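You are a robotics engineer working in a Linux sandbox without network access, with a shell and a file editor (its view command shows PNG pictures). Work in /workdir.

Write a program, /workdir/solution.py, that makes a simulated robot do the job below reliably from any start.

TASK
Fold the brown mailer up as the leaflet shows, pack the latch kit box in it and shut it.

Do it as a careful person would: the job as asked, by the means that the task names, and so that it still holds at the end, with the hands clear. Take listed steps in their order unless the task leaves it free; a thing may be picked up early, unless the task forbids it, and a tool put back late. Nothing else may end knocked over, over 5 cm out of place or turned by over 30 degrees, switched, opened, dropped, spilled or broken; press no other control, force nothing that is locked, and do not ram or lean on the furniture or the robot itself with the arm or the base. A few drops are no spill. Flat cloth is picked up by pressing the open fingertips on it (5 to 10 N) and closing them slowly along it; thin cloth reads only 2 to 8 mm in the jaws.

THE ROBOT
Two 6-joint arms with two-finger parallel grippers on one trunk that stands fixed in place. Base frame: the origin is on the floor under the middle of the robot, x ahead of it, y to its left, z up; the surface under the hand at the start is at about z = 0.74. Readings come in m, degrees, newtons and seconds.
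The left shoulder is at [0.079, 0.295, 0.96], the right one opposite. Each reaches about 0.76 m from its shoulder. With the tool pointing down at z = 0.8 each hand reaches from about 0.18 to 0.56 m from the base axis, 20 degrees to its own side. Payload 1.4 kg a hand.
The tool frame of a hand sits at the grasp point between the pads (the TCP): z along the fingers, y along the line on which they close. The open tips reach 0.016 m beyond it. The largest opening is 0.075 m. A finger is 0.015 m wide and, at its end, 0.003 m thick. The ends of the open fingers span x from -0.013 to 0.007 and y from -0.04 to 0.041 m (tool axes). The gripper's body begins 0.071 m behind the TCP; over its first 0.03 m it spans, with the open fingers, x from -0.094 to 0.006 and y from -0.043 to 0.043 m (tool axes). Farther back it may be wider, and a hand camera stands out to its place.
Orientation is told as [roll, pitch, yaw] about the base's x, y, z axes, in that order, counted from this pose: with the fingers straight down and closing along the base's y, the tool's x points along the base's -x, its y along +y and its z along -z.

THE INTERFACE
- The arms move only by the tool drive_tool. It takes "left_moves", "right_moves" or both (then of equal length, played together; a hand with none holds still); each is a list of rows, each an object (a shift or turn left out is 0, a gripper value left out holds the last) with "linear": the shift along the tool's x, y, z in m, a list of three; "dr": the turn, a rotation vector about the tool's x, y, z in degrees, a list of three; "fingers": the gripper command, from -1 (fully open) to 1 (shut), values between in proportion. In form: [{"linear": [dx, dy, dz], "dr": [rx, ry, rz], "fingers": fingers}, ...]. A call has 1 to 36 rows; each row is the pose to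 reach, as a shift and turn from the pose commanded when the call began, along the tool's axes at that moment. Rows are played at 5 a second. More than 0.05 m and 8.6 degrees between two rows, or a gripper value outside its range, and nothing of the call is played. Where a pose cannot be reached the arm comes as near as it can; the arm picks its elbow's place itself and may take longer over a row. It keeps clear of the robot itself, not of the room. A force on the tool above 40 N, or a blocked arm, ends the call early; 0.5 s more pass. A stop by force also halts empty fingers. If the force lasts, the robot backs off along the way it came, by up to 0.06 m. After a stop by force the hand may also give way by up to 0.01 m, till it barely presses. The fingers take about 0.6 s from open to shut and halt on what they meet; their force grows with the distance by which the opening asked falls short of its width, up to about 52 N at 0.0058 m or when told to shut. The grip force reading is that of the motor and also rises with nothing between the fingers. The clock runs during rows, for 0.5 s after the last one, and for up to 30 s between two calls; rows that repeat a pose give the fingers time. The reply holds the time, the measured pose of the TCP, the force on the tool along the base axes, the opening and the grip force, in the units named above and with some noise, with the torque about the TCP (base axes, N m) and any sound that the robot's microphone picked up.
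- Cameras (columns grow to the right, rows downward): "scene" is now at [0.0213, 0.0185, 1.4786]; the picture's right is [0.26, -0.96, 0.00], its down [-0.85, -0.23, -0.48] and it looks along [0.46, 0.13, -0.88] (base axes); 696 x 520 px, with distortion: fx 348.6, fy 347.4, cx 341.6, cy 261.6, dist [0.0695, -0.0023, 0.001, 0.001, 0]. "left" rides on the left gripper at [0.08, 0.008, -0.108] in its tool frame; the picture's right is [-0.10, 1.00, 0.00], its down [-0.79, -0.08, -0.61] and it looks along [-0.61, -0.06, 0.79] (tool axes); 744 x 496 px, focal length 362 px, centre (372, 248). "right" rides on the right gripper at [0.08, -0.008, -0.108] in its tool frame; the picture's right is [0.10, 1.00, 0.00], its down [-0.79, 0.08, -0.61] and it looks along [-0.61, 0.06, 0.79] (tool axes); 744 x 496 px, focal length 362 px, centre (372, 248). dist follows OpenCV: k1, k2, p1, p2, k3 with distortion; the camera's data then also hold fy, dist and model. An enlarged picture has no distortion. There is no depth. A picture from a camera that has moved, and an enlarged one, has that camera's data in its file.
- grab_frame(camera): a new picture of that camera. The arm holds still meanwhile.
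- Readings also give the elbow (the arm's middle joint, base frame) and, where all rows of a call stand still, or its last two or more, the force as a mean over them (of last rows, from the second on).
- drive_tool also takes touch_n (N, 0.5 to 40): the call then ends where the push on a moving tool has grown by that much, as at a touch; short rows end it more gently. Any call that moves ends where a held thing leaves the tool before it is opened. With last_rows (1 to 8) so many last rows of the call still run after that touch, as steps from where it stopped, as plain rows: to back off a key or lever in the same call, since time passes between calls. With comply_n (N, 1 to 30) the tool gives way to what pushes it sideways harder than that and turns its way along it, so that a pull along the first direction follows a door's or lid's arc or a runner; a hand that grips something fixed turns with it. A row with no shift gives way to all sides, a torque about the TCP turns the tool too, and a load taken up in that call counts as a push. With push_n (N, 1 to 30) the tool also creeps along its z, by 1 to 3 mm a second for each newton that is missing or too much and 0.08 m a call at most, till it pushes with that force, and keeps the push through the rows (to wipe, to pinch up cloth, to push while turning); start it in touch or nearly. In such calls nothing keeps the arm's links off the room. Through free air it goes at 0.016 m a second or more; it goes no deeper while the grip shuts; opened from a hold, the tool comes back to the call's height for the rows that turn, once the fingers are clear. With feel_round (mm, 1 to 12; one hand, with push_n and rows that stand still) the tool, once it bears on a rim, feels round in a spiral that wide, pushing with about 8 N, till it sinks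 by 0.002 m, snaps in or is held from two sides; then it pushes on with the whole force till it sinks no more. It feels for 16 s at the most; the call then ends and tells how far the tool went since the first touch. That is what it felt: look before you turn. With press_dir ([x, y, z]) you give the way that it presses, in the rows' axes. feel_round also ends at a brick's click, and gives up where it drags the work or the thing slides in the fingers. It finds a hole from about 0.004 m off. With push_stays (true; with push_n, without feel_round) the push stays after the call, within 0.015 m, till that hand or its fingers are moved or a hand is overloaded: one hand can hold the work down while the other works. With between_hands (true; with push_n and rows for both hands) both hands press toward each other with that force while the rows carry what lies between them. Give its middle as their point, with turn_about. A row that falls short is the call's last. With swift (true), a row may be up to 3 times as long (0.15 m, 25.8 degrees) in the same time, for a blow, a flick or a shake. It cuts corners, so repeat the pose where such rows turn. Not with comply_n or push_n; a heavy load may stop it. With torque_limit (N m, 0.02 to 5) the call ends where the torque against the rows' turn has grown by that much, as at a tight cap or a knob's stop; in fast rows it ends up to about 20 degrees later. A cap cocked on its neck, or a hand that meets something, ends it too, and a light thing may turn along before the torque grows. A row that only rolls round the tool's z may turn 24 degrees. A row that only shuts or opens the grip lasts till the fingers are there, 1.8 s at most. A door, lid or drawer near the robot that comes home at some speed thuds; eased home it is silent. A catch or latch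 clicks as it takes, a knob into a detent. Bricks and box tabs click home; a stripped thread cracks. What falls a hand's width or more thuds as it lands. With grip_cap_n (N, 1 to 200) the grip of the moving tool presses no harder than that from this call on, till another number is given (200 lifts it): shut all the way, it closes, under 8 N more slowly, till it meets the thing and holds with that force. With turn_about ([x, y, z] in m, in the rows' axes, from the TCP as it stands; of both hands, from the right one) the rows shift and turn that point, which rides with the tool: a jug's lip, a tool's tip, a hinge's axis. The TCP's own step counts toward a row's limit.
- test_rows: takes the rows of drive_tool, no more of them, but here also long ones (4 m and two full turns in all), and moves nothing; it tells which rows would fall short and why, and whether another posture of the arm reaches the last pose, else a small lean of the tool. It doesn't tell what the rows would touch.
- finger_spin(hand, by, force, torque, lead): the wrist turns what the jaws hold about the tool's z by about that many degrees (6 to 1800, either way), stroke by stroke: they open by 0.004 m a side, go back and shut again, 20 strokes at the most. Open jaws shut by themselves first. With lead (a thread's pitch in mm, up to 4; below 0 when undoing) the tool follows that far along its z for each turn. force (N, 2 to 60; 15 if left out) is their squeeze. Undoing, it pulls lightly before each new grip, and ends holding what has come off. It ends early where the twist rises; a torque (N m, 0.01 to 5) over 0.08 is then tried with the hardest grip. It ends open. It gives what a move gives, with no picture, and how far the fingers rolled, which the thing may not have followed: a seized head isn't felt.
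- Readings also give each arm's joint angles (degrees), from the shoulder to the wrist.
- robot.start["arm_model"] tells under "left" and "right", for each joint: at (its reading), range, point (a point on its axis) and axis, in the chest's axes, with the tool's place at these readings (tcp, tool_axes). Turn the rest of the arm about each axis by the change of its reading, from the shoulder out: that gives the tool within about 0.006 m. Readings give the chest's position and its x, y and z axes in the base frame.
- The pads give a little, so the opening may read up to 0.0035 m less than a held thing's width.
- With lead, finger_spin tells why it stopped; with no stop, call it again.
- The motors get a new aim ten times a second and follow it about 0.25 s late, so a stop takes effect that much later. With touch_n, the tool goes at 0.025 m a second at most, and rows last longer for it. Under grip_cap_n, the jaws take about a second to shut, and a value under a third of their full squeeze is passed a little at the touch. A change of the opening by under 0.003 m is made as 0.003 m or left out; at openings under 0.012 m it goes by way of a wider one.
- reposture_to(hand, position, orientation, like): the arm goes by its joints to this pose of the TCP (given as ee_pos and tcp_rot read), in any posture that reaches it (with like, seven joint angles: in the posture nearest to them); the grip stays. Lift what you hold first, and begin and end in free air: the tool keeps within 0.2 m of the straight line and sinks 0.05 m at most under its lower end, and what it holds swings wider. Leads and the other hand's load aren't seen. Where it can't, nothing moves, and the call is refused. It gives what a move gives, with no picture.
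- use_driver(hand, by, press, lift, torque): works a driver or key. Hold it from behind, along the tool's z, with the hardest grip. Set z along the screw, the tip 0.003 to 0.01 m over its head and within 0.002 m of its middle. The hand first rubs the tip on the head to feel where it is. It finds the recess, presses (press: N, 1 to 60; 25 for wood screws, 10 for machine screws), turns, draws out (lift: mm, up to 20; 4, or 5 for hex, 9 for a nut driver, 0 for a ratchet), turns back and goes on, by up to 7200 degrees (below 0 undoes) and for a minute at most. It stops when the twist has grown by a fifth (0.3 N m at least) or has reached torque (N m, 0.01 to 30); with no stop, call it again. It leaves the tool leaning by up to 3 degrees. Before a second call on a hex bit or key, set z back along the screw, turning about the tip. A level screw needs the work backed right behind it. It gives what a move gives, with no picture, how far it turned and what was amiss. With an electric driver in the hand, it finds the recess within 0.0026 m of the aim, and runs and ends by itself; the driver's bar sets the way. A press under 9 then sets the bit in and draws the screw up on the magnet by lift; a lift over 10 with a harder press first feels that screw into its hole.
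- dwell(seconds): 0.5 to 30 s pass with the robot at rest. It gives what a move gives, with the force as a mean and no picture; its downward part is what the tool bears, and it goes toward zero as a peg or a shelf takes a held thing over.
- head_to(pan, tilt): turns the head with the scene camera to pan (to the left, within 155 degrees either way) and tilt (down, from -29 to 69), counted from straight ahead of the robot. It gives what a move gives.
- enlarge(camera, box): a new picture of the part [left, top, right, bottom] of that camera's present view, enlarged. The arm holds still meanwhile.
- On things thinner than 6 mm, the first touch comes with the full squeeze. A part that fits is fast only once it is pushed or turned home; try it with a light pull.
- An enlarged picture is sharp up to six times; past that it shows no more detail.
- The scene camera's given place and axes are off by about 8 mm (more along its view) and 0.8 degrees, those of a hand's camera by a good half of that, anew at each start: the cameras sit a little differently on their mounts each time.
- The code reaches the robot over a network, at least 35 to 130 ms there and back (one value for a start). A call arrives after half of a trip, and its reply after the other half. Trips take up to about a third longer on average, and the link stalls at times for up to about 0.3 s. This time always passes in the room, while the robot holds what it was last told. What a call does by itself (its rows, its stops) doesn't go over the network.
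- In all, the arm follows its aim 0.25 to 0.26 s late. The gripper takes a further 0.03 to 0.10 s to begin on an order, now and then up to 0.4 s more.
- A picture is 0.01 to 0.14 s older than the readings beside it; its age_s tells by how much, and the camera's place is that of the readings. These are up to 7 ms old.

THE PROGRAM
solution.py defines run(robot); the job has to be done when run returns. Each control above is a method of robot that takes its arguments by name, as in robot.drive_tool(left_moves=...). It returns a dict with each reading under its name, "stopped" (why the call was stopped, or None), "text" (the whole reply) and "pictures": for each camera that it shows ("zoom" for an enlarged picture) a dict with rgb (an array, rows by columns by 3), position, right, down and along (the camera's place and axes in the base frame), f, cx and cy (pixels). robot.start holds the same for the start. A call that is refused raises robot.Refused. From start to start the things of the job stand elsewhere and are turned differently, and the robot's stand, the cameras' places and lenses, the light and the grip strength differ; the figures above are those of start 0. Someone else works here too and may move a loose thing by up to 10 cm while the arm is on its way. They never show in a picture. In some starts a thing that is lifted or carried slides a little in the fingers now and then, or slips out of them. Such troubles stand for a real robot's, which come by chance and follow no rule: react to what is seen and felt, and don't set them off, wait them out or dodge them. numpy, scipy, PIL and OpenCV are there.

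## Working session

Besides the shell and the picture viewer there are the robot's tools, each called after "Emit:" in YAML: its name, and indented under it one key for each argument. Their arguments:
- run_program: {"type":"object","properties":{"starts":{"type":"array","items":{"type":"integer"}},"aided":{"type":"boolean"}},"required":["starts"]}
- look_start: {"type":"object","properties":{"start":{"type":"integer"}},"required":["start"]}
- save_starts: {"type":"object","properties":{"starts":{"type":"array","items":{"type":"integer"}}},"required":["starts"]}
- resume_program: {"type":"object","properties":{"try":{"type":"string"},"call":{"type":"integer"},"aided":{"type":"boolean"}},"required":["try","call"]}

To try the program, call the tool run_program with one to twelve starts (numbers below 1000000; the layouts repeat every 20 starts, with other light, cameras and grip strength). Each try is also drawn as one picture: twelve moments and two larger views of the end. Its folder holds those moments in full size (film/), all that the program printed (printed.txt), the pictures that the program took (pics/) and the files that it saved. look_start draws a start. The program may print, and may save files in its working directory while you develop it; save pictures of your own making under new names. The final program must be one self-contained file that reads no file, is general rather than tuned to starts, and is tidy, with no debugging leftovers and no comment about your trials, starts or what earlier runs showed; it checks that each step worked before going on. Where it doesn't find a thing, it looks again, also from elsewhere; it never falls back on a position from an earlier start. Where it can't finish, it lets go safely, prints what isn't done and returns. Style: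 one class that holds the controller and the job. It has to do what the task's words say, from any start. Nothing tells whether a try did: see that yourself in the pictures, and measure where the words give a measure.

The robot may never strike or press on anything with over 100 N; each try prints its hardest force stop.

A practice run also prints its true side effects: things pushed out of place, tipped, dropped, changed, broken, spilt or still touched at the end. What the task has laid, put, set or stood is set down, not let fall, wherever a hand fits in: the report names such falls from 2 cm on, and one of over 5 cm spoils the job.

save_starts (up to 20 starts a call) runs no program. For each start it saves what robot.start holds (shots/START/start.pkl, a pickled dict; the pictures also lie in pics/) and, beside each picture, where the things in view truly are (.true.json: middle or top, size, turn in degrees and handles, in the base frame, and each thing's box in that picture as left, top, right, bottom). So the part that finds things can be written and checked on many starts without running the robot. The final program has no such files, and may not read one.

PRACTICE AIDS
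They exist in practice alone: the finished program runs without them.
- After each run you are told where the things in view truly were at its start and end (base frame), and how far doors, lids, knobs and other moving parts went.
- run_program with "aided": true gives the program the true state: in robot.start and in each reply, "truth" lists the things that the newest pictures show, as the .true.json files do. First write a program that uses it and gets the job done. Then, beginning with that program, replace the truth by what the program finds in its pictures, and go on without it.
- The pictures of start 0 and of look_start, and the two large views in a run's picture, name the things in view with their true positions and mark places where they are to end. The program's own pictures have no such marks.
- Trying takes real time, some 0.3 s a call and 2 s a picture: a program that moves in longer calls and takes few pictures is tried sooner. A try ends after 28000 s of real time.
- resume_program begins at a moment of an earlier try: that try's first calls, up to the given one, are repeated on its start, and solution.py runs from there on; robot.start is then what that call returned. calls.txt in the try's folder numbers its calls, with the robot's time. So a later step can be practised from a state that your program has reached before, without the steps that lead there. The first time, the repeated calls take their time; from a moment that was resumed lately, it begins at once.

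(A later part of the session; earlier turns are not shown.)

View /workdir/v/a.png

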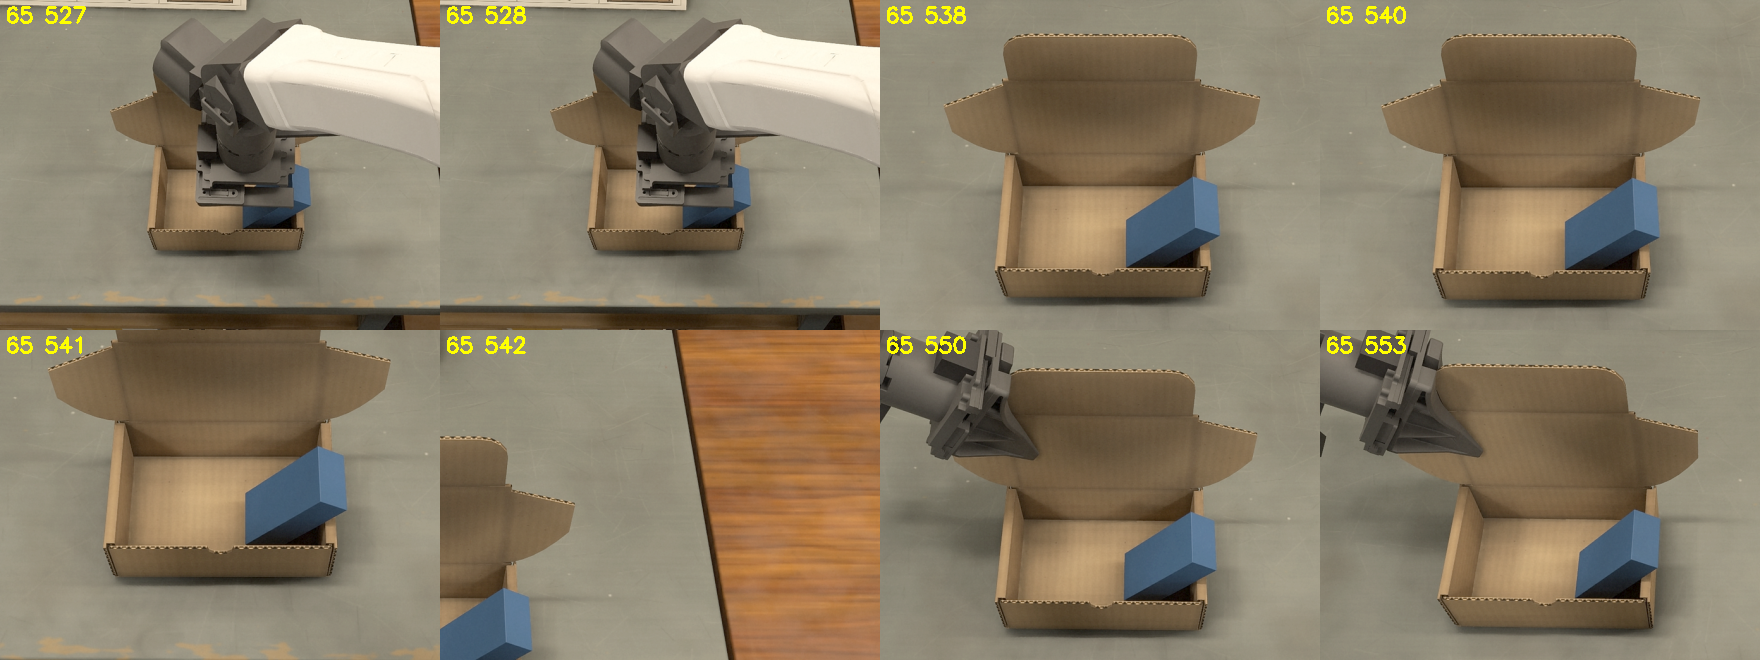

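```bash
cd /workdir; ls; wc -l src/*; cat final.py; cat cfg.sh mk.sh
```

```text
cfg.sh
clear.py
cmp.py
dry.py
ends.py
exp
final.py
geo.py
mk.sh
o.py
o2.py
old
ov.py
pics
rng.py
runs
shots
show.py
smoke.py
solution.py
src
start0
sum.py
t_pack.py
t_route.py
tl.py
v
vt.py
wm.pkl
wm.py
wm2.pkl
wm2.py
wz.py
zs.py
  496 src/00_base.py
   33 src/05_kit.py
  236 src/06_model.py
   36 src/07_moves.py
  331 src/20_control.py
  122 src/30_prepare.py
  307 src/40_fold.py
  139 src/50_shut.py
   84 src/60_job.py
  100 src/90_dev.py
 1884 total
"""build the final solution.py"""
import glob, re, ast
text = ''.join(open(f).read().rstrip('\n') + '\n' + ('\n\n' if f < 'src/20' else '\n') for f in sorted(glob.glob('src/[0-8]*.py')))
text = ''.join(l for l in text.splitlines(True) if 'self.note(' not in l)
text = re.sub(r'\n{4,}', '\n\n\n', text)
text = re.sub(r'\n{3,}(    )', r'\n\n\1', text).rstrip('\n') + '\n'
ast.parse(text)
open('solution.py', 'w').write(text)
names = re.findall(r'^\s*def (\w+)|^([A-Z_]+) =', text, re.M)
print('unused', [a or b for a, b in names if len(re.findall(r'\b%s\b' % (a or b), text)) < 2], 'lines', text.count('\n'), 'long', [(i + 1, len(l)) for i, l in enumerate(text.split('\n')) if len(l) > 100])
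#!/bin/bash
# cfg.sh exp/file "python lines"
cd /workdir; (echo "$2"; cat $1) > /tmp/exp_cfg.py; ./mk.sh /tmp/exp_cfg.py
#!/bin/bash
# build a development solution.py: mk.sh exp/<file>.py
cd /workdir; cat src/[0-8]*.py src/9*.py $1 > solution.py; python3 -c "import ast;ast.parse(open('solution.py').read())"
```

```bash
cd /workdir; cat src/50_shut* src/60_job*
```

```text
    # ---- Packing and shutting ----

    def kit_inside(self):
        """The kit box's corners in the mailer's frame if it lies inside, else None."""
        picture = self.look(to_base(self.frame, [(-100, -70, 0), (100, 70, 70)]), 25)
        for low in 25, 12, 0:
            kit = fit_kit(picture, self.frame[:2], low)
            if kit is not None:
                corners = to_frame(self.frame, kit_corners(kit))[::2, :2]
                return corners if np.all(np.abs(corners) < (92, 66)) else None
        return None

    def centre_kit(self, corners):
        """Slide the packed kit box to the middle under two fingertips of the nearer hand."""
        hand = HANDS[int(corners[:, 0].mean() > 0)]
        middle, side = np.array([corners.mean(0), corners[2] - corners[0]]) * [SIDE[hand], 1]

        def at(rest, w, press=0.0, pull=0.0):
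            axes = turn([0, 0, rest * np.arctan(side[1] / side[0])]) @ leaning(115, 35, -65)
            return goal((*rest * middle, CARD + KIT[2] + w), axes, 44,
                        (*-pull * unit(middle), -press))

        self.steady(OTHER[hand], FLAP_PLACE)
        self.reach(**{hand: shifted(at(1, 0), back=110)})
        self.move(**{hand: [at(1, 8)]})
        self.move(30, **{hand: [at(1, 0), at(1, 0, 6), at(1, 0, 6, 3), at(0, 0, 6, 3), at(0, 0)]})
        self.note("slid")
        self.move(**{hand: [shifted(at(0, 0), back=110)]})

    def pack(self):
        """Set the kit box down inside, clear of where the lid's flaps will go. If it has strayed,
        the mailer is held aside while it is put back at its waiting place. Tells whether it was
        packed already."""
        if self.holder or not self.is_at(FLAP_PLACE, 2):
            self.steady(self.holder or "left", FLAP_PLACE)
        self.leave_lid()
        self.park(*HANDS)
        self.locate()
        corners = self.kit_inside()
        if corners is not None:
            if np.all(np.abs(corners) < (72, 46)):
                return True
            self.centre_kit(corners)
            return False
        kit = fit_kit(self.look(kit_corners(KIT_PLACE), 40), KIT_PLACE[:2])
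        if kit is None or differs(kit, KIT_PLACE, 0.03, 0.5):
            self.steady("left", ASIDE_PLACE)
            self.set_kit_aside(self.take_kit(self.find_kit()))
            return False
        lean = self.take_kit(kit)
        self.locate()
        axes = leaning(90, 11, 0) @ turn([*lean, 0])
        self.carry_kit(*(goal(place, axes) for place in KIT_ROUTE))
        self.move(20, right=[goal((7, 3, 14), axes)])
        self.grip("right", 58)
        self.note("down")
        way_out = (7, 0, 60), (7, -5, 95), (190, -20, 110)
        self.move(right=[goal(place, axes, 58) for place in way_out])
        return False

    def fold_wing(self, hand):
        """Fold a wing of the lid, again and farther while it might catch on the side wall."""
        for farther in range(3):
            self.fold_flap(hand, "wing", farther)
            self.locate({hand + " wing": 88})
            if self.creases[hand + " wing"] > 86:
                return

    def crease_tuck(self, hand):
        """Pinch the tuck flap and roll it forward."""
        def at(angle, press=0.0, opening=0.0):
            place = on_panel("tuck", (52, 272, CARD / 2), back=89.5, tuck=angle)
            axes = turn([np.radians(angle), 0, 0]) @ leaning(180, 58, 0)
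            bend = press / 4 * min(angle / 13, 1)
            force = np.array([0, bend, -press])
            return goal(place, axes, opening, force,
                        cross((crease - place) / 1000, force) + [0.16 * bend, 0, 0])

        crease = np.array([52, 60, 179])
        self.park(OTHER[hand])
        self.steady(hand, LID_PLACE)
        self.move(50, **{hand: [by_lid(self.high)]})
        self.grip(hand, 16)
        self.holder = None
        self.move(**{hand: [at(0, 0, 16)]})
        self.grip(hand, 0)
        self.move(**{hand: [at(angle, 4) for angle in np.linspace(0, 86, 7)]})
        self.wait(CREASE_TIME)
        self.note("over")
        self.move(**{hand: [at(angle, (angle - 45) / 10) for angle in (75, 60, 45)]})
        self.grip(hand, 20)
        self.move(**{hand: [shifted(at(45, 0, 20), back=70)]})

    def tuck_in(self, hand):
        """With one finger behind the lid and one on its flap, steer the flap into the box. A lid
        that leans forward already is taken up as it stands."""
        lean = self.creases["lid"] if self.creases["lid"] > 14 else 0.0

        def at(slope):
            lid, far, roll, gap, *push = on_course(TUCK_COURSE, slope)
            if lean > lid:
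                lid, far, gap = lean, min(far, 38), 0
                push = 0, np.interp(slope - lean, (70, 110), (0, -3))
            place = on_panel("tuck", (15, 236.5 + far, 0), back=90.5, lid=lid, tuck=slope - lid)
            axes = turn([np.radians(roll), 0, 0]) @ leaning(180, 45, 0)
            face, origin = folded("lid", {"back": 90.5, "lid": lid})
            opening = (place - origin) @ face[:, 2] / (axes[:, 1] @ face[:, 2]) + gap
            return pad(place, axes, min(opening, 74), (0, *push), facing=-1), np.eye(3)

        first = lean + self.creases["tuck"] - 15 if lean else 25
        start = at(first)[0]
        if lean:
            self.reach(**{hand: shifted(start, (40, 0, 45))})
        self.move(**{hand: [shifted(start, (40, 0, 35)), start]})
        slopes = 50, 72, 98, 112, 126, 144, 160, 175, 183
        self.sweep(hand, at, [first] + [slope for slope in slopes if slope > first + 5], 1.0)

    def shut_lid(self, hand):
        """Tuck the flap in unless it is in, and press the lid home with the rear finger."""
        def at(lid, roll, opening, press):
            place = on_panel("lid", (15, 121.9 + 60, 0), back=90.5, lid=lid)
            axes = turn([np.radians(roll), 0, 0]) @ leaning(180, 45, 0)
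            return goal(*pad(place, axes, opening)[:3], (0, 0, -press),
                        (-press * opening / 2000, 0, 0))

        if self.creases["lid"] < 65:
            self.tuck_in(hand)
            self.move(20, **{hand: [at(73, 12, 52, 7), at(78, 6, 64, 9)]})
        else:
            self.reach(**{hand: shifted(at(55, 0, 74, 0), (40, 0, 70))})
            self.move(50, **{hand: [at(55, 0, 74, 0), at(72, 0, 74, 5)]})
        self.note("opened")
        self.move(20, **{hand: [at(84, 0, 74, 11), at(91, -4, 74, 14)]})
        self.wait(CREASE_TIME)
        self.note("pressed")
        self.move(30, **{hand: [at(90, -4, 74, 0), at(70, -4, 74, 0)]})
        self.move(**{hand: [shifted(at(70, -4, 74, 0), (40, 10, 70))]})
        self.park(hand)

    # ---- The job ----

    def achieve(self, step):
        """Repeat a step's action till its creases stay bent and its clicks were heard. An action
        that bends no crease tells by itself when it is done."""
        self.clicks = 0
        for _ in range(TRIES):
            self.note("step", step.name)
            try:
                done = step.action(*step.details)
                if step.shape:
                    self.locate(step.shape)
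            except Setback as setback:
                self.note("setback", setback)
                print(f"An attempt to {step.name} was cut short: {setback}")
                done = False
                self.let_go()
                self.search(step.shape)
            if step.shape:
                done = (all(self.creases[name] > step.least for name in step.shape)
                        and self.clicks >= step.clicks)
            if done:
                return
        raise Unfinished(f"{TRIES} attempts to {step.name} failed")

    def survey(self):
        """Find the blank and calibrate both arms on it. Tells whether it lay still meanwhile."""
        self.park(*HANDS)
        self.find_blank()
        for hand in HANDS:
            self.calibrate(hand)
        before = self.frame
        self.locate()
        after = self.frame
        self.note("still", after - before)
        # What both arms seem to be off by is the scene camera's doing.
        shift = np.mean([arm.error[6:8] for arm in self.arms.values()], 0)
        for values in self.scene_error[:2], *(arm.error[6:8] for arm in self.arms.values()):
            values -= shift
        self.frame = before - [*shift, 0]
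        self.note("blank")
        return np.abs(after - before).max() < 0.01 and np.hypot(*(after - before)[:2]) < 0.003

    def set_up(self):
        """Square the blank up, and calibrate the arms anew at its place."""
        self.square_up()
        return self.survey()

    def steps(self):
        """The job, in the leaflet's order."""
        yield Step("calibrate the arms", self.survey)
        yield Step("set the kit box aside", self.clear_kit)
        yield Step("square the blank up", self.set_up)
        yield Step("raise the front wall", self.raise_front, ("right", "left"), {"front": 85}, 76)
        yield Step("raise the back wall", self.raise_back, ("left", "right"), {"back": 82}, 68)
        for hand in "right", "left":
            for end in "back", "front":
                yield Step(f"fold the {hand} {end} ear in", self.fold_flap, (hand, end + "_ear"),
                           {f"{hand} {end}_ear": 85}, 72)
        for hand in "left", "right":
            yield Step(f"roll the {hand} side wall in", self.roll_side, (hand,),
                       {f"{hand} {panel}": 90 for panel in ("outer", "top", "inner")}, 65, clicks=2)
        yield Step("pack the kit box", self.pack)
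        for hand in "right", "left":
            yield Step(f"fold the lid's {hand} wing", self.fold_wing, (hand,),
                       {hand + " wing": 88}, 82)
        yield Step("fold the tuck flap", self.crease_tuck, ("right",), {"tuck": 47}, 33)
        yield Step("shut the lid", self.shut_lid, ("right",), {"lid": 90, "tuck": 90}, 80)

    def work(self):
        steps = list(self.steps())
        for number, step in enumerate(steps):
            try:
                self.achieve(step)
            except Exception as reason:
                self.let_go()
                undone = ", ".join(name for name, *_ in steps[number:])
                print(f"Stopped: {reason}. Not done: {undone}.")
                return
        print("The mailer is folded, packed and shut.")


def run(robot):
    MailerJob(robot).work()
```

```bash
cd /workdir; cat src/00_base.py src/05_kit.py
```

```text
"""Fold a roll-end mailer, pack the latch kit box in it and shut it.

Lengths in the mailer's frame are in mm: u runs to the right along the hinge of the lid, v from
the front wall to the back wall, w up from the table. The base frame is in metres. A hand's pose
is that of the point between its fingertips.
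"""
import re
from collections import namedtuple
from contextlib import suppress
from types import SimpleNamespace

import cv2
import numpy as np
from scipy.optimize import least_squares, lsq_linear
from scipy.spatial.distance import cdist
from scipy.spatial.transform import Rotation

HANDS = ("left", "right")
SIDE = {"left": -1, "right": 1}
OTHER = {"left": "right", "right": "left"}
TABLE = 0.74
CARD = 2.8
KIT = (104.0, 50.0, 28.0)
ROW_TIME = 0.2
CREASE_TIME = 15
TRIES = 8

# Frames (x, y, yaw) at which the arms work best: for the flat blank, for folding the small flaps,
# for rolling the side walls in, for shutting the lid, for the mailer out of the right hand's way,
# and for the kit box while it waits.
BLANK_PLACE = np.array([0.36, 0.03, -np.pi / 2])
FLAP_PLACE = np.array([0.385, 0.02, -np.pi / 2])
BOX_PLACE = np.array([0.415, 0.03, -np.pi / 2])
LID_PLACE = np.array([0.41, 0.0, -np.pi / 2])
ASIDE_PLACE = np.array([0.385, 0.14, -np.pi / 2])
KIT_PLACE = np.array([0.55, -0.23, -2.1])

# The corners of the bench, the right hand's resting place, and the head's poses (pan, tilt).
BENCH = np.array([(x, y, TABLE) for x in (0.15, 0.8) for y in (-0.5, 0.55)])
REST = np.array([0.24, -0.44, 0.95])
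HEAD_POSES = ((0, 60), (25, 55), (-25, 55), (0, 45))

# The arm: its six joints among the seven readings, the fingertips in the tool frame, and how far
# friction keeps each joint behind its command.
JOINTS = [0, 1, 3, 4, 5, 6]
TOOL_DOWN = np.diag([-1.0, 1.0, -1.0])
TIP = np.array([0.007, 0.0, 0.014])
LAG = np.radians([0.25, 0.75, 0.65, 0.5, 0.45, 0.4])
# How far plans keep from the joints' limits; the elbow stays well bent.
MARGINS = np.array([(0.03, -0.03)] * 2 + [(0.5, -0.03)] + [(0.03, -0.03)] * 3)
STIFFNESS = np.array([80.0, 80.0, 80.0, 10.0, 10.0, 10.0])
# What lies between the motors and the links: give under weight (rad per N m) and play (rad).
GIVE = np.array([0.0, 0.76, 0.47, 5.3, 5.8, 0.0]) * 1e-3
PLAY_BY_MOTION = np.array([3.3, 1.1, 0.5, 0.5, 1.15, 1.1]) * 1e-3
PLAY_BY_WEIGHT = np.array([0.0, 0.0, 0.0, 2.0, 2.0, 0.0]) * 1e-3
# An arm's own errors, as mean and spread: six joint zeros, the shift and the tilt of its foot,
# the fingers' place across the tool, and the turn of the hand camera.
ERROR_MEAN = np.array([0, 5, 2.5, 0, 0, 0, 0, 0, -0.7, 0, 0, -1.1, 0, 0, 0]) * 1e-3
ERROR_SPREAD = np.array([20, 6, 7, 25, 25, 40, 15, 15, 1.5, 3, 20, 0.8, 6, 6, 6]) * 1e-3

# The right half of the flat blank's outline.
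HALF_BLANK = np.array([
    (0, -110.5), (5.5, -112.2), (9.5, -116.3), (11, -121.8), (90, -121.8), (90, -120.3),
    (119, -118.3), (144, -104.5), (144, -66), (140, -62), (156.3, -60.6), (156.3, -56.5),
    (223.5, -53.5), (223.5, 53.5), (156.3, 56.5), (156.3, 60.6), (140, 62), (144, 66),
    (144, 104.5), (119, 118.3), (90, 120.3), (82, 124), (91, 125.5), (100, 131), (109, 139),
    (118, 149), (127, 160), (135.5, 173), (135.5, 212), (82.2, 230.5), (82.2, 236.5),
    (77.3, 236.5), (77.3, 270), (75.5, 279), (70.5, 286.7), (63, 291.7), (54, 293.5), (0, 293.5)])
BLANK = np.vstack([HALF_BLANK, (HALF_BLANK * [-1, 1])[-2:0:-1]])
SLOTS = [np.array([(84.3, 18.6), (84.3, 43.2), (88.7, 43.2), (88.7, 18.6)])[::a * b] * [a, b]
         for a in (1, -1) for b in (1, -1)]

# The panels of the right half: the panel each hangs on, and its crease's place and direction.
HINGES = {
    "front": (None, (0, -59), (-1, 0)), "back": (None, (0, 59), (1, 0)),
    "lid": ("back", (0, 121.9), (1, 0)), "tuck": ("lid", (0, 236.5), (1, 0)),
    "front_ear": ("front", (90, 0), (0, -1)), "back_ear": ("back", (90, 0), (0, -1)),
    "outer": (None, (93.2, 0), (0, -1)), "top": ("outer", (156.3, 0), (0, -1)),
    "inner": ("top", (163.1, 0), (0, -1)), "wing": ("lid", (82.2, 0), (0, -1))}
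MIDDLE = ("front", "back", "lid", "tuck")
# Their outlines, counterclockwise; None is the floor.
OUTLINES = {
    None: [(93.2, -59), (93.2, 59)], "front": [(90, -121.8), (90, -59)],
    "back": [(90, 59), (90, 121.9)], "lid": [(82.2, 121.9), (82.2, 236.5)],
    "tuck": [(77.3, 236.5), (77.3, 272), (70.5, 286.7), (56, 293.5)],
    "front_ear": [(90, -62), (90, -120.3), (119, -118.3), (144, -104.5), (144, -62)],
    "back_ear": [(90, 62), (144, 62), (144, 104.5), (119, 118.3), (90, 120.3)],
    "outer": [(93.2, -60.6), (156.3, -60.6), (156.3, 60.6), (93.2, 60.6)],
    "top": [(156.3, -56.5), (163.1, -56.5), (163.1, 56.5), (156.3, 56.5)],
    "inner": [(163.1, -56.5), (223.5, -53.5), (223.5, 53.5), (163.1, 56.5)],
    "wing": [(82.2, 124), (91, 125.5), (109, 139), (127, 160), (135.5, 173), (135.5, 212),
             (82.2, 230.5)]}
FLAT = dict.fromkeys([*MIDDLE] + [f"{hand} {panel}" for hand in HANDS for panel in HINGES
                                  if panel not in MIDDLE], 0.0)

# For each small flap: where the fingertip pushes it, how the hand leans at first and at last
# (see `leaning`), and the push.
FLAP_PUSHES = {
    "back_ear": ((130, 77, 0), (180, 58, -85), (135, 55, -120), 1.5),
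    "front_ear": ((130, -77, 0), (175, 62, -90), (160, 55, -110), 1.5),
    "wing": ((124, 192, 0), (180, 58, -85), (135, 55, -120), 2.5)}

# Rolling a side wall in: the inner wall's slope; the creases outer and top; the fingertip's
# distance from the inner crease; how the hand leans; its opening; the push.
ROLL_COURSE = np.array([
    (16, 10, 3, 46, 165, 62, -95, 0, 0.5), (55, 42, 7, 46, 165, 60, -95, 0, 1.1),
    (100, 86, 8, 46, 140, 45, -90, 0, 1.3), (120, 91, 17, 46, 130, 41, -90, 30, 2.2),
    (150, 90, 46, 46, 120, 38, -90, 62, 2.2), (180, 90, 78, 46, 112, 36, -90, 66, 2.4),
    (220, 90, 88, 48, 100, 34, -90, 50, 2.4), (245, 90, 90, 51, 88, 33, -90, 33, 1.5),
    (270, 90, 90, 52, 90, 33, -90, 10, 0.0)])

# The kit box's way into the mailer: round the front of the open wing, and high enough to clear
# the wall even if it has slid down in the jaws.
KIT_ROUTE = ((290, 0, 40), (185, -15, 112), (7, -12, 112), (7, -3, 70), (7, 3, 24))

# Tucking the lid in: the tuck flap's slope; the lid's crease; the front fingertip's distance from
# the flap's crease; the hand's roll; the rear fingertip's gap to the lid; the push along v and w.
TUCK_COURSE = np.array([
    (25, 0, 48, -5, 40, 0, 0), (50, 3, 48, -7, 35, -0.3, -0.5),
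    (72, 11, 48, -10, 25, -0.3, -1.8), (98, 14, 48, -12, 15, 0.4, -3.2),
    (126, 14, 46, -12, 0, 0.8, -4), (144, 29, 42, -12, 0, -0.3, -4.5),
    (160, 45, 38, -2, 0, 0, -4.5), (175, 60, 35, 12, 0, 0.4, -4.5),
    (183, 70, 28, 18, 0, 0.4, -4.5)])

# A step of the job: an action with its details, the angles to which it should bend some creases,
# the least angle that they must keep, and the clicks that must be heard.
Step = namedtuple("Step", "name action details shape least clicks", defaults=((), {}, 0, 0))


class Setback(Exception):
    """A step was cut short, and may be tried again."""


class Unfinished(Exception):
    """The job cannot be taken further."""


# ---- Vectors and the arm ----

def unit(v):
    v = np.asarray(v, float)
    return v / np.linalg.norm(v)


def cross(a, b):
    return np.stack([a[..., 1] * b[..., 2] - a[..., 2] * b[..., 1],
                     a[..., 2] * b[..., 0] - a[..., 0] * b[..., 2],
                     a[..., 0] * b[..., 1] - a[..., 1] * b[..., 0]], -1)


def turn(vector):
    return cv2.Rodrigues(np.asarray(vector, float))[0]


def turn_vector(rotation):
    return Rotation.from_matrix(rotation).as_rotvec()


def read_pose(reply, hand):
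    rotation = Rotation.from_euler("xyz", reply[hand + "_tcp_rot"], degrees=True).as_matrix()
    return np.array(reply[hand + "_ee_pos"]), rotation @ TOOL_DOWN


def read_arm(start, hand):
    """An arm's model, with its errors as far as they are known and its last command."""
    model, chest = start["arm_model"][hand], np.array(start["chest position"])
    axes = np.array(model["axis"])[JOINTS]
    at = np.radians(model["at"])[JOINTS]
    return SimpleNamespace(
        at=at, limits=np.radians(model["range"])[JOINTS],
        points=np.array(model["point"])[JOINTS] + chest,
        axes=axes / np.linalg.norm(axes, axis=1)[:, None], tcp=np.array(model["tcp"]) + chest,
        tool=Rotation.from_matrix(np.array(model["tool_axes"]).T).as_matrix(),
        error=ERROR_MEAN.copy(), aim=at.copy(), way=np.zeros(6), sent=at.copy(),
        command=read_pose(start, hand), opening=0.075, force=np.zeros(6))


def chain(arm, q):
    """The TCP, the tool's axes, and each joint's point and axis, as the motors read them."""
    rotation, shift = np.eye(3), np.zeros(3)
    points, axes = np.empty((6, 3)), np.empty((6, 3))
    for i in range(6):
        points[i], axes[i] = rotation @ arm.points[i] + shift, rotation @ arm.axes[i]
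        rotation = rotation @ turn(arm.axes[i] * (q[i] - arm.at[i]))
        shift = points[i] - rotation @ arm.points[i]
    return rotation @ arm.tcp + shift, rotation @ arm.tool, points, axes


def error_terms(arm, q, way):
    """The fingertips' pose as read, its Jacobian, and its error: a known part, and one column
    for each of the arm's own errors."""
    tcp, tool, points, axes = chain(arm, q)
    tip = tcp + tool @ TIP
    jacobian = np.vstack([cross(axes, tip - points).T, axes.T])
    masses = np.array([0.0, 1.47, 0.98, 0.47, 0.4, 0.7])[:, None]
    centres = np.array([points[0], (points[1] + points[2]) / 2, (points[2] + points[3]) / 2,
                        (points[3] + points[5]) / 2, points[5], tcp + tool @ [-0.04, 0, -0.09]])
    levers = (np.cumsum((masses * centres)[::-1], 0)[::-1]
              - np.cumsum(masses[::-1], 0)[::-1] * points)
    weight = 9.81 * (axes[:, 1] * levers[:, 0] - axes[:, 0] * levers[:, 1])
    known = jacobian @ (GIVE * weight + PLAY_BY_WEIGHT * np.tanh(weight / 0.1)
                        - PLAY_BY_MOTION * way)
    known[:3] += (0.0004 * tool[:, 2] - 0.0011 * np.array([axes[1, 1], -axes[1, 0], 0.0])
                  - 0.002 * (points[3] - points[1]))
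    columns = np.zeros((6, 12))
    columns[:, :6] = jacobian
    columns[:3, 6:9] = np.eye(3)
    columns[:3, 9:11] = cross(np.eye(3)[:2], tip - points[0]).T
    columns[3:5, 9:11] = np.eye(2)
    columns[:3, 11] = tool[:, 0]
    return tip, tool, jacobian, known, columns


def true_pose(arm, q, way):
    """The fingertips' true pose and its Jacobian, for joints that last turned `way` (-1 to 1)."""
    tip, tool, jacobian, known, columns = error_terms(arm, q, way)
    error = known + columns @ arm.error[:12]
    return tip + error[:3], turn(error[3:]) @ tool, jacobian


def solve_joints(arm, tip, tool, q, way=0.0, as_read=False):
    """Joint readings near q for a pose, and by how much (m) they miss it. The tool's turn
    yields before its place."""
    scale = np.array([1, 1, 1, 0.05, 0.05, 0.05])
    low, high = (arm.limits if as_read else arm.limits + MARGINS).T
    q, best = np.clip(q, low, high), (None, np.inf)
    for _ in range(50):
        if as_read:
            at, axes, points, joint_axes = chain(arm, q)
            jacobian = np.vstack([cross(joint_axes, at - points).T, joint_axes.T])
        else:
            at, axes, jacobian = true_pose(arm, q, way)
        miss = np.r_[tip - at, turn_vector(tool @ axes.T)] * scale
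        if np.linalg.norm(miss) < best[1]:
            best = q, np.linalg.norm(miss)
            slope = np.vstack([jacobian * scale[:, None], 1e-3 * np.eye(6)])
            step = lsq_linear(slope, np.r_[miss, np.zeros(6)], method="bvls",
                              bounds=(np.maximum(low - q, -0.4), np.minimum(high - q, 0.4))).x
        else:
            step = step / 2
        if np.abs(step).max() < 1e-4:
            break
        q = best[0] + step
    return best


def split_rows(arms, starts, rows):
    """Rows of (joint command, opening) for each hand, with long steps split. Near a stretched
    elbow or wrist the steps are short, as the links follow the motors only slowly there."""
    fine = {hand: [] for hand in rows}
    for ends in zip(*rows.values()):
        parts = 1
        for hand, (q, _) in zip(rows, ends):
            (p0, r0), (p1, r1) = chain(arms[hand], starts[hand])[:2], chain(arms[hand], q)[:2]
            bends = np.array([starts[hand], q])[:, [2, 4]] * [0.5, 1]
            stretch = 1 / np.maximum(np.sin(bends), 0.2)
            parts = max(parts, np.linalg.norm(p1 - p0) / 0.047,
                        np.degrees(np.linalg.norm(turn_vector(r1 @ r0.T))) / 8.2,
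                        *np.abs(stretch[1] - stretch[0]) / [0.1, 0.4])
        for hand, (q, opening) in zip(rows, ends):
            steps = np.linspace(starts[hand], q, int(np.ceil(parts)) + 1)[1:]
            fine[hand] += [(step, opening) for step in steps]
        starts = {hand: q for hand, (q, _) in zip(rows, ends)}
    return fine


# ---- Goals and frames ----

def goal(place, axes, opening=0.0, force=(0, 0, 0), torque=(0, 0, 0)):
    """Where a hand is to be, how far open (mm), and how it is to push (N) and twist (N m) there."""
    return np.array(place, float), axes, opening, np.array([*force, *torque], float)


def shifted(target, shift=(0, 0, 0), back=0.0):
    """A goal moved by `shift` and drawn `back` along its fingers, with no push."""
    place, axes, opening, _ = target
    return goal(place + shift - back * axes[:, 2], axes, opening)


def tool_axes(along, camera):
    """The tool frame with its fingers pointing `along` and its camera on the side `camera`."""
    z = unit(along)
    x = unit(camera - (camera @ z) * z)
    return np.column_stack([x, cross(z, x), z])


def leaning(toward, tilt, camera):
    """The tool frame whose fingers lean by `tilt` toward one bearing, with the camera at another
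    (degrees from the u axis)."""
    toward, tilt, camera = np.radians([toward, tilt, camera])
    return (turn(tilt * np.array([np.sin(toward), -np.cos(toward), 0]))
            @ tool_axes([0, 0, -1], np.array([np.cos(camera), np.sin(camera), 0])))


def pad(place, axes, opening, force=(0, 0, 0), facing=1):
    """The goal that puts the tip of one pad at `place`: the one facing along the tool's y, or
    (facing -1) against it."""
    return goal(place + facing * axes[:, 1] * opening / 2, axes, opening, force)


def poke(place, normal, axes, force=(0, 0, 0)):
    """The goal in which the shut fingers' end, coming along `normal`, meets a face at `place`."""
    middle = place - normal * (np.abs(normal @ axes) @ [5.5, 3.0, 0.0])
    return goal(middle + axes @ [5.5, 0, -1], axes, 0, force)


def folded(panel, angles):
    """The turn and the shift that take a panel from the flat blank to where it is folded."""
    if panel is None:
        return np.eye(3), np.zeros(3)
    parent, place, direction = HINGES[panel]
    rotation, shift = folded(parent, angles)
    own = turn(np.radians(angles.get(panel, 0.0)) * np.array([*direction, 0.0]))
    pivot = np.array([*place, CARD / 2])
    return rotation @ own, shift + rotation @ (pivot - own @ pivot)


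def on_panel(panel, place, **angles):
    """Where a point of the flat blank comes to lie when its panel is folded."""
    rotation, shift = folded(panel, angles)
    return rotation @ place + shift


def to_base(frame, points):
    """Points of a frame (x, y, yaw) on the table, given in mm, in the base frame."""
    return np.asarray(points, float) @ turn([0, 0, frame[2]]).T / 1000 + [*frame[:2], TABLE]


def to_frame(frame, points):
    return (np.asarray(points, float) - [*frame[:2], TABLE]) @ turn([0, 0, frame[2]]) * 1000


# ---- Pictures of the flat blank and of the kit box ----

def moved(picture, correction):
    """The picture with its camera shifted and turned by `correction`."""
    rotation = turn(correction[3:6])
    return {**picture, "position": picture["position"] + correction[:3],
            **{key: rotation @ picture[key] for key in ("right", "down", "along")}}


def project(picture, points):
    offset = points - picture["position"]
    depth = np.maximum(offset @ picture["along"], 1e-3)
    x, y = offset @ picture["right"] / depth, offset @ picture["down"] / depth
    if "dist" in picture:
        k1, k2, p1, p2, k3 = picture["dist"]
        r = np.minimum(x * x + y * y, 4.0)
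        gain = 1 + r * (k1 + r * (k2 + r * k3))
        x, y = (x * gain + 2 * p1 * x * y + p2 * (r + 2 * x * x),
                y * gain + p1 * (r + 2 * y * y) + 2 * p2 * x * y)
    return np.stack([picture["cx"] + picture["f"] * x,
                     picture["cy"] + picture.get("fy", picture["f"]) * y], -1)


def sample(image, pixels):
    pixels = pixels.astype(np.float32)
    return cv2.remap(image, pixels[..., 0], pixels[..., 1], cv2.INTER_LINEAR,
                     borderMode=cv2.BORDER_REPLICATE)


def warmth(rgb):
    """High on brown card, low on the bench and on the robot."""
    smooth = cv2.GaussianBlur(rgb.astype(np.float32), (0, 0), 0.7)
    return smooth[..., 0] - 0.5 * (smooth[..., 1] + smooth[..., 2])


def blank_edges():
    """Points along the blank's plain edges, with their outward normals."""
    points, normals = [], []
    for outline in [BLANK] + SLOTS:
        for a, b in zip(outline, np.roll(outline, -1, 0)):
            count = int(np.linalg.norm(b - a) / 4)
            for k in range(count if count > 1 else 0):
                u, v = a + (b - a) * (k + 0.5) / count
                at_tab = abs(u) > 222 and 17 < abs(v) < 45
                at_cut = (135 < abs(u) < 150 and 58 < abs(v) < 64
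                          or 80 < abs(u) < 100 and 118 < v < 132)
                if not (at_tab or at_cut):
                    points.append((u, v, CARD))
                    normals.append(unit([b[1] - a[1], a[0] - b[0], 0]))
    return np.array(points), np.array(normals)


def match_edges(picture, image, points, normals, reach, hidden=None):
    """Where, within `reach` pixels of each edge point, the image falls off most steeply outward.
    Gives the points that found an edge, with the edge's pixel and normal."""
    at = project(picture, points)
    along = project(picture, points + 0.001 * cross(normals, np.array([0.0, 0, 1]))) - at
    out = along[:, ::-1] * [1, -1] / np.maximum(np.linalg.norm(along, axis=1), 1e-9)[:, None]
    out *= np.sign(np.sum(out * (project(picture, points + 0.001 * normals) - at), 1))[:, None]
    seen = np.all((at > 4) & (at < np.array(image.shape[::-1]) - 5), 1)
    if hidden is not None:
        seen[seen] = ~hidden[at[seen, 1].astype(int), at[seen, 0].astype(int)]
    index = np.flatnonzero(seen)
    if len(index) < 20:
        return index[:0], at[:0], out[:0]
    at, out = at[index], out[index]
    steps = np.arange(-reach - 3, reach + 3.01, 0.5)
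    profile = sample(image, at[:, None] + out[:, None] * steps[:, None])
    fall, steps = profile[:, :-4] - profile[:, 4:], steps[2:-2]
    best = (fall * (1 - 0.4 * (steps / (reach + 3)) ** 2))[:, 1:-1].argmax(1) + 1
    before, peak, after = (fall[np.arange(len(at)), best + k] for k in (-1, 0, 1))
    fine = np.clip(0.5 * (before - after) / np.minimum(before - 2 * peak + after, -1e-6), -1, 1)
    good = peak > max(3.0, 0.3 * np.percentile(peak, 75))
    return index[good], (at + out * (steps[best] + 0.5 * fine)[:, None])[good], out[good]


def fit_blank(picture, frame, spread, reaches, hidden=None):
    """Fit the flat blank's outline to a picture by correcting the camera (6 values) and the
    blank's frame (3 values), each by about its `spread`."""
    image, x, spread = warmth(picture["rgb"]), np.zeros(9), np.array(spread)
    points, normals = blank_edges()
    for reach in reaches:
        now = frame + x[6:]
        index, pixels, out = match_edges(moved(picture, x), image, to_base(now, points),
                                         normals @ turn([0, 0, now[2]]).T, reach, hidden)
        if len(index) < 50:
            return None

        def misses(y):
            change = y * spread
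            at = project(moved(picture, change), to_base(frame + change[6:], points[index]))
            return np.r_[np.sum((at - pixels) * out, 1), 0.5 * y]

        fit = least_squares(misses, x / spread, loss="cauchy", f_scale=max(0.5, reach / 5),
                            x_scale="jac", max_nfev=15)
        x = fit.x * spread
    close = np.abs(fit.fun[:-9]) < 1.2
    slope = fit.jac[:-9, :6] / spread[:6]
    return SimpleNamespace(camera=x[:6], frame=frame + x[6:], share=close.mean(),
                           count=int(close.sum()), information=slope.T @ slope)


def gripper_mask(hand):
    """Where a hand's own open gripper may stand in its camera's picture."""
    outline = np.array([(270, 180), (310, 190), (310, 380), (440, 380), (440, 330), (450, 170),
                        (505, 170), (565, 260), (744, 370), (744, 496), (75, 496), (80, 385),
                        (210, 255)])
    if hand == "right":
        outline = outline * [-1, 1] + [744, 0]
    return cv2.fillPoly(np.zeros((496, 744), np.uint8), [outline.astype(np.int32)], 1) > 0


def find_fingertips(pictures, tool):
    """The middle of the open fingertips, as the first picture's camera is said to see it."""
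    left, top, zoom = 200, 150, 4
    crops = [picture["rgb"][top:top + 120, left:left + 350].mean(2) for picture in pictures]
    grey = cv2.resize(np.percentile(crops, 75, 0).astype(np.float32), None, fx=zoom, fy=zoom,
                      interpolation=cv2.INTER_CUBIC)
    picture, rays = pictures[0], []
    for start in (0, 175 * zoom):
        part = grey[:, start:start + 175 * zoom]
        level = (np.percentile(part[-60:], 12) + np.median(part[:100])) / 2
        labels = cv2.connectedComponents((part < level).astype(np.uint8))[1]
        if not labels[-1].any():
            return None
        rows, columns = np.nonzero(labels == np.bincount(labels[-1][labels[-1] > 0]).argmax())
        end = (rows > rows.min() + 3) & (rows <= rows.min() + 8)
        x = left + (start + columns[end].mean() + 0.5) / zoom - 0.5
        y = top + (rows.min() + 0.5) / zoom - 0.5
        rays.append(picture["along"] + (picture["right"] * (x - picture["cx"])
                                        + picture["down"] * (y - picture["cy"])) / picture["f"])
    span = np.column_stack([-rays[0], rays[1]])
    depths = np.linalg.lstsq(span, 0.078 * tool[:, 1], rcond=None)[0]
    if np.linalg.norm(span @ depths - 0.078 * tool[:, 1]) > 0.002:
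        return None
    return picture["position"] + (depths[0] * rays[0] + depths[1] * rays[1]) / 2



def fit_errors(arm, views, seen):
    """An arm's errors from views (picture, fit, joints, their last ways) of the blank, in which
    the fingertips are `seen` at a place of the tool frame. Also each view's miss (m)."""
    equations = []
    for picture, fit, q, way in views:
        tip, tool, _, known, columns = error_terms(arm, q, way)
        lever = tip + tool @ (seen - TIP) - picture["position"]
        found = picture["position"] + fit.camera[:3] + turn(fit.camera[3:]) @ lever
        carry = np.eye(6)
        carry[:3, 3:] = -cross(np.eye(3), lever)
        doubt = (0.25 * carry @ np.linalg.inv(fit.information) @ carry.T
                 + np.diag([0.0004] * 3 + [0.0015] * 3) ** 2)
        equations.append((np.hstack([columns, np.vstack([np.zeros((3, 3)), tool])]),
                          np.r_[found - tip, fit.camera[3:]] - known, np.linalg.inv(doubt)))
    trust = np.ones(len(equations))
    for _ in range(5):
        normal, right = np.diag(ERROR_SPREAD ** -2.0), ERROR_MEAN / ERROR_SPREAD ** 2
        for share, (a, b, weight) in zip(trust, equations):
            normal, right = normal + share * a.T @ weight @ a, right + share * a.T @ weight @ b
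        error = np.linalg.solve(normal, right)
        trust = [1 / (1 + (a @ error - b) @ weight @ (a @ error - b) / 20)
                 for a, b, weight in equations]
    return error, np.array([np.linalg.norm((a @ error - b)[:3]) for a, b, _ in equations])


def kit_corners(frame, low=0.0):
    return to_base(frame, [(u * KIT[0] / 2, v * KIT[1] / 2, w)
                           for u in (-1, 1) for v in (-1, 1) for w in (low, KIT[2])])


def differs(kit, other, shift, sine):
    """Whether two frames of the kit box lie farther apart, or are more askew, than that."""
    return np.hypot(*(kit - other)[:2]) > shift or abs(np.sin(kit[2] - other[2])) > sine


def fit_kit(picture, near=(0.42, -0.15), low=0.0):
    """The frame of the blue patch whose outline is that of the kit box, or None. Under the
    height `low` the box may lie in shadow."""
    rgb = cv2.GaussianBlur(picture["rgb"].astype(np.float32), (0, 0), 0.8)
    tint = (rgb[..., 2] - rgb[..., 0]) / (rgb.sum(2) + 30)
    blue = (tint > np.percentile(tint, 70) + 0.08).astype(np.uint8)
    scale = picture["f"] / 750
    blue = cv2.morphologyEx(blue, cv2.MORPH_CLOSE, np.ones((int(16 * scale) | 1,) * 2, np.uint8))
    bearings = np.radians(np.arange(0, 360, 10))
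    bearings = np.array([np.cos(bearings), np.sin(bearings)])
    best = (2.5 * scale, None)
    for outline in cv2.findContours(blue, cv2.RETR_EXTERNAL, cv2.CHAIN_APPROX_SIMPLE)[0]:
        if not 2000 < cv2.contourArea(cv2.convexHull(outline)) / scale ** 2 < 20000:
            continue
        extent = (outline[:, 0] @ bearings).max(0)
        for yaw in np.radians([0, 45, 90, 135]):
            fit = least_squares(
                lambda x: (project(picture, kit_corners(x, low)) @ bearings).max(0) - extent - 0.5,
                [*near, yaw], x_scale=[0.01, 0.01, 0.2], max_nfev=25)
            best = min(best, (np.sqrt(np.mean(fit.fun ** 2)), fit.x), key=lambda b: b[0])
    return best[1]
```

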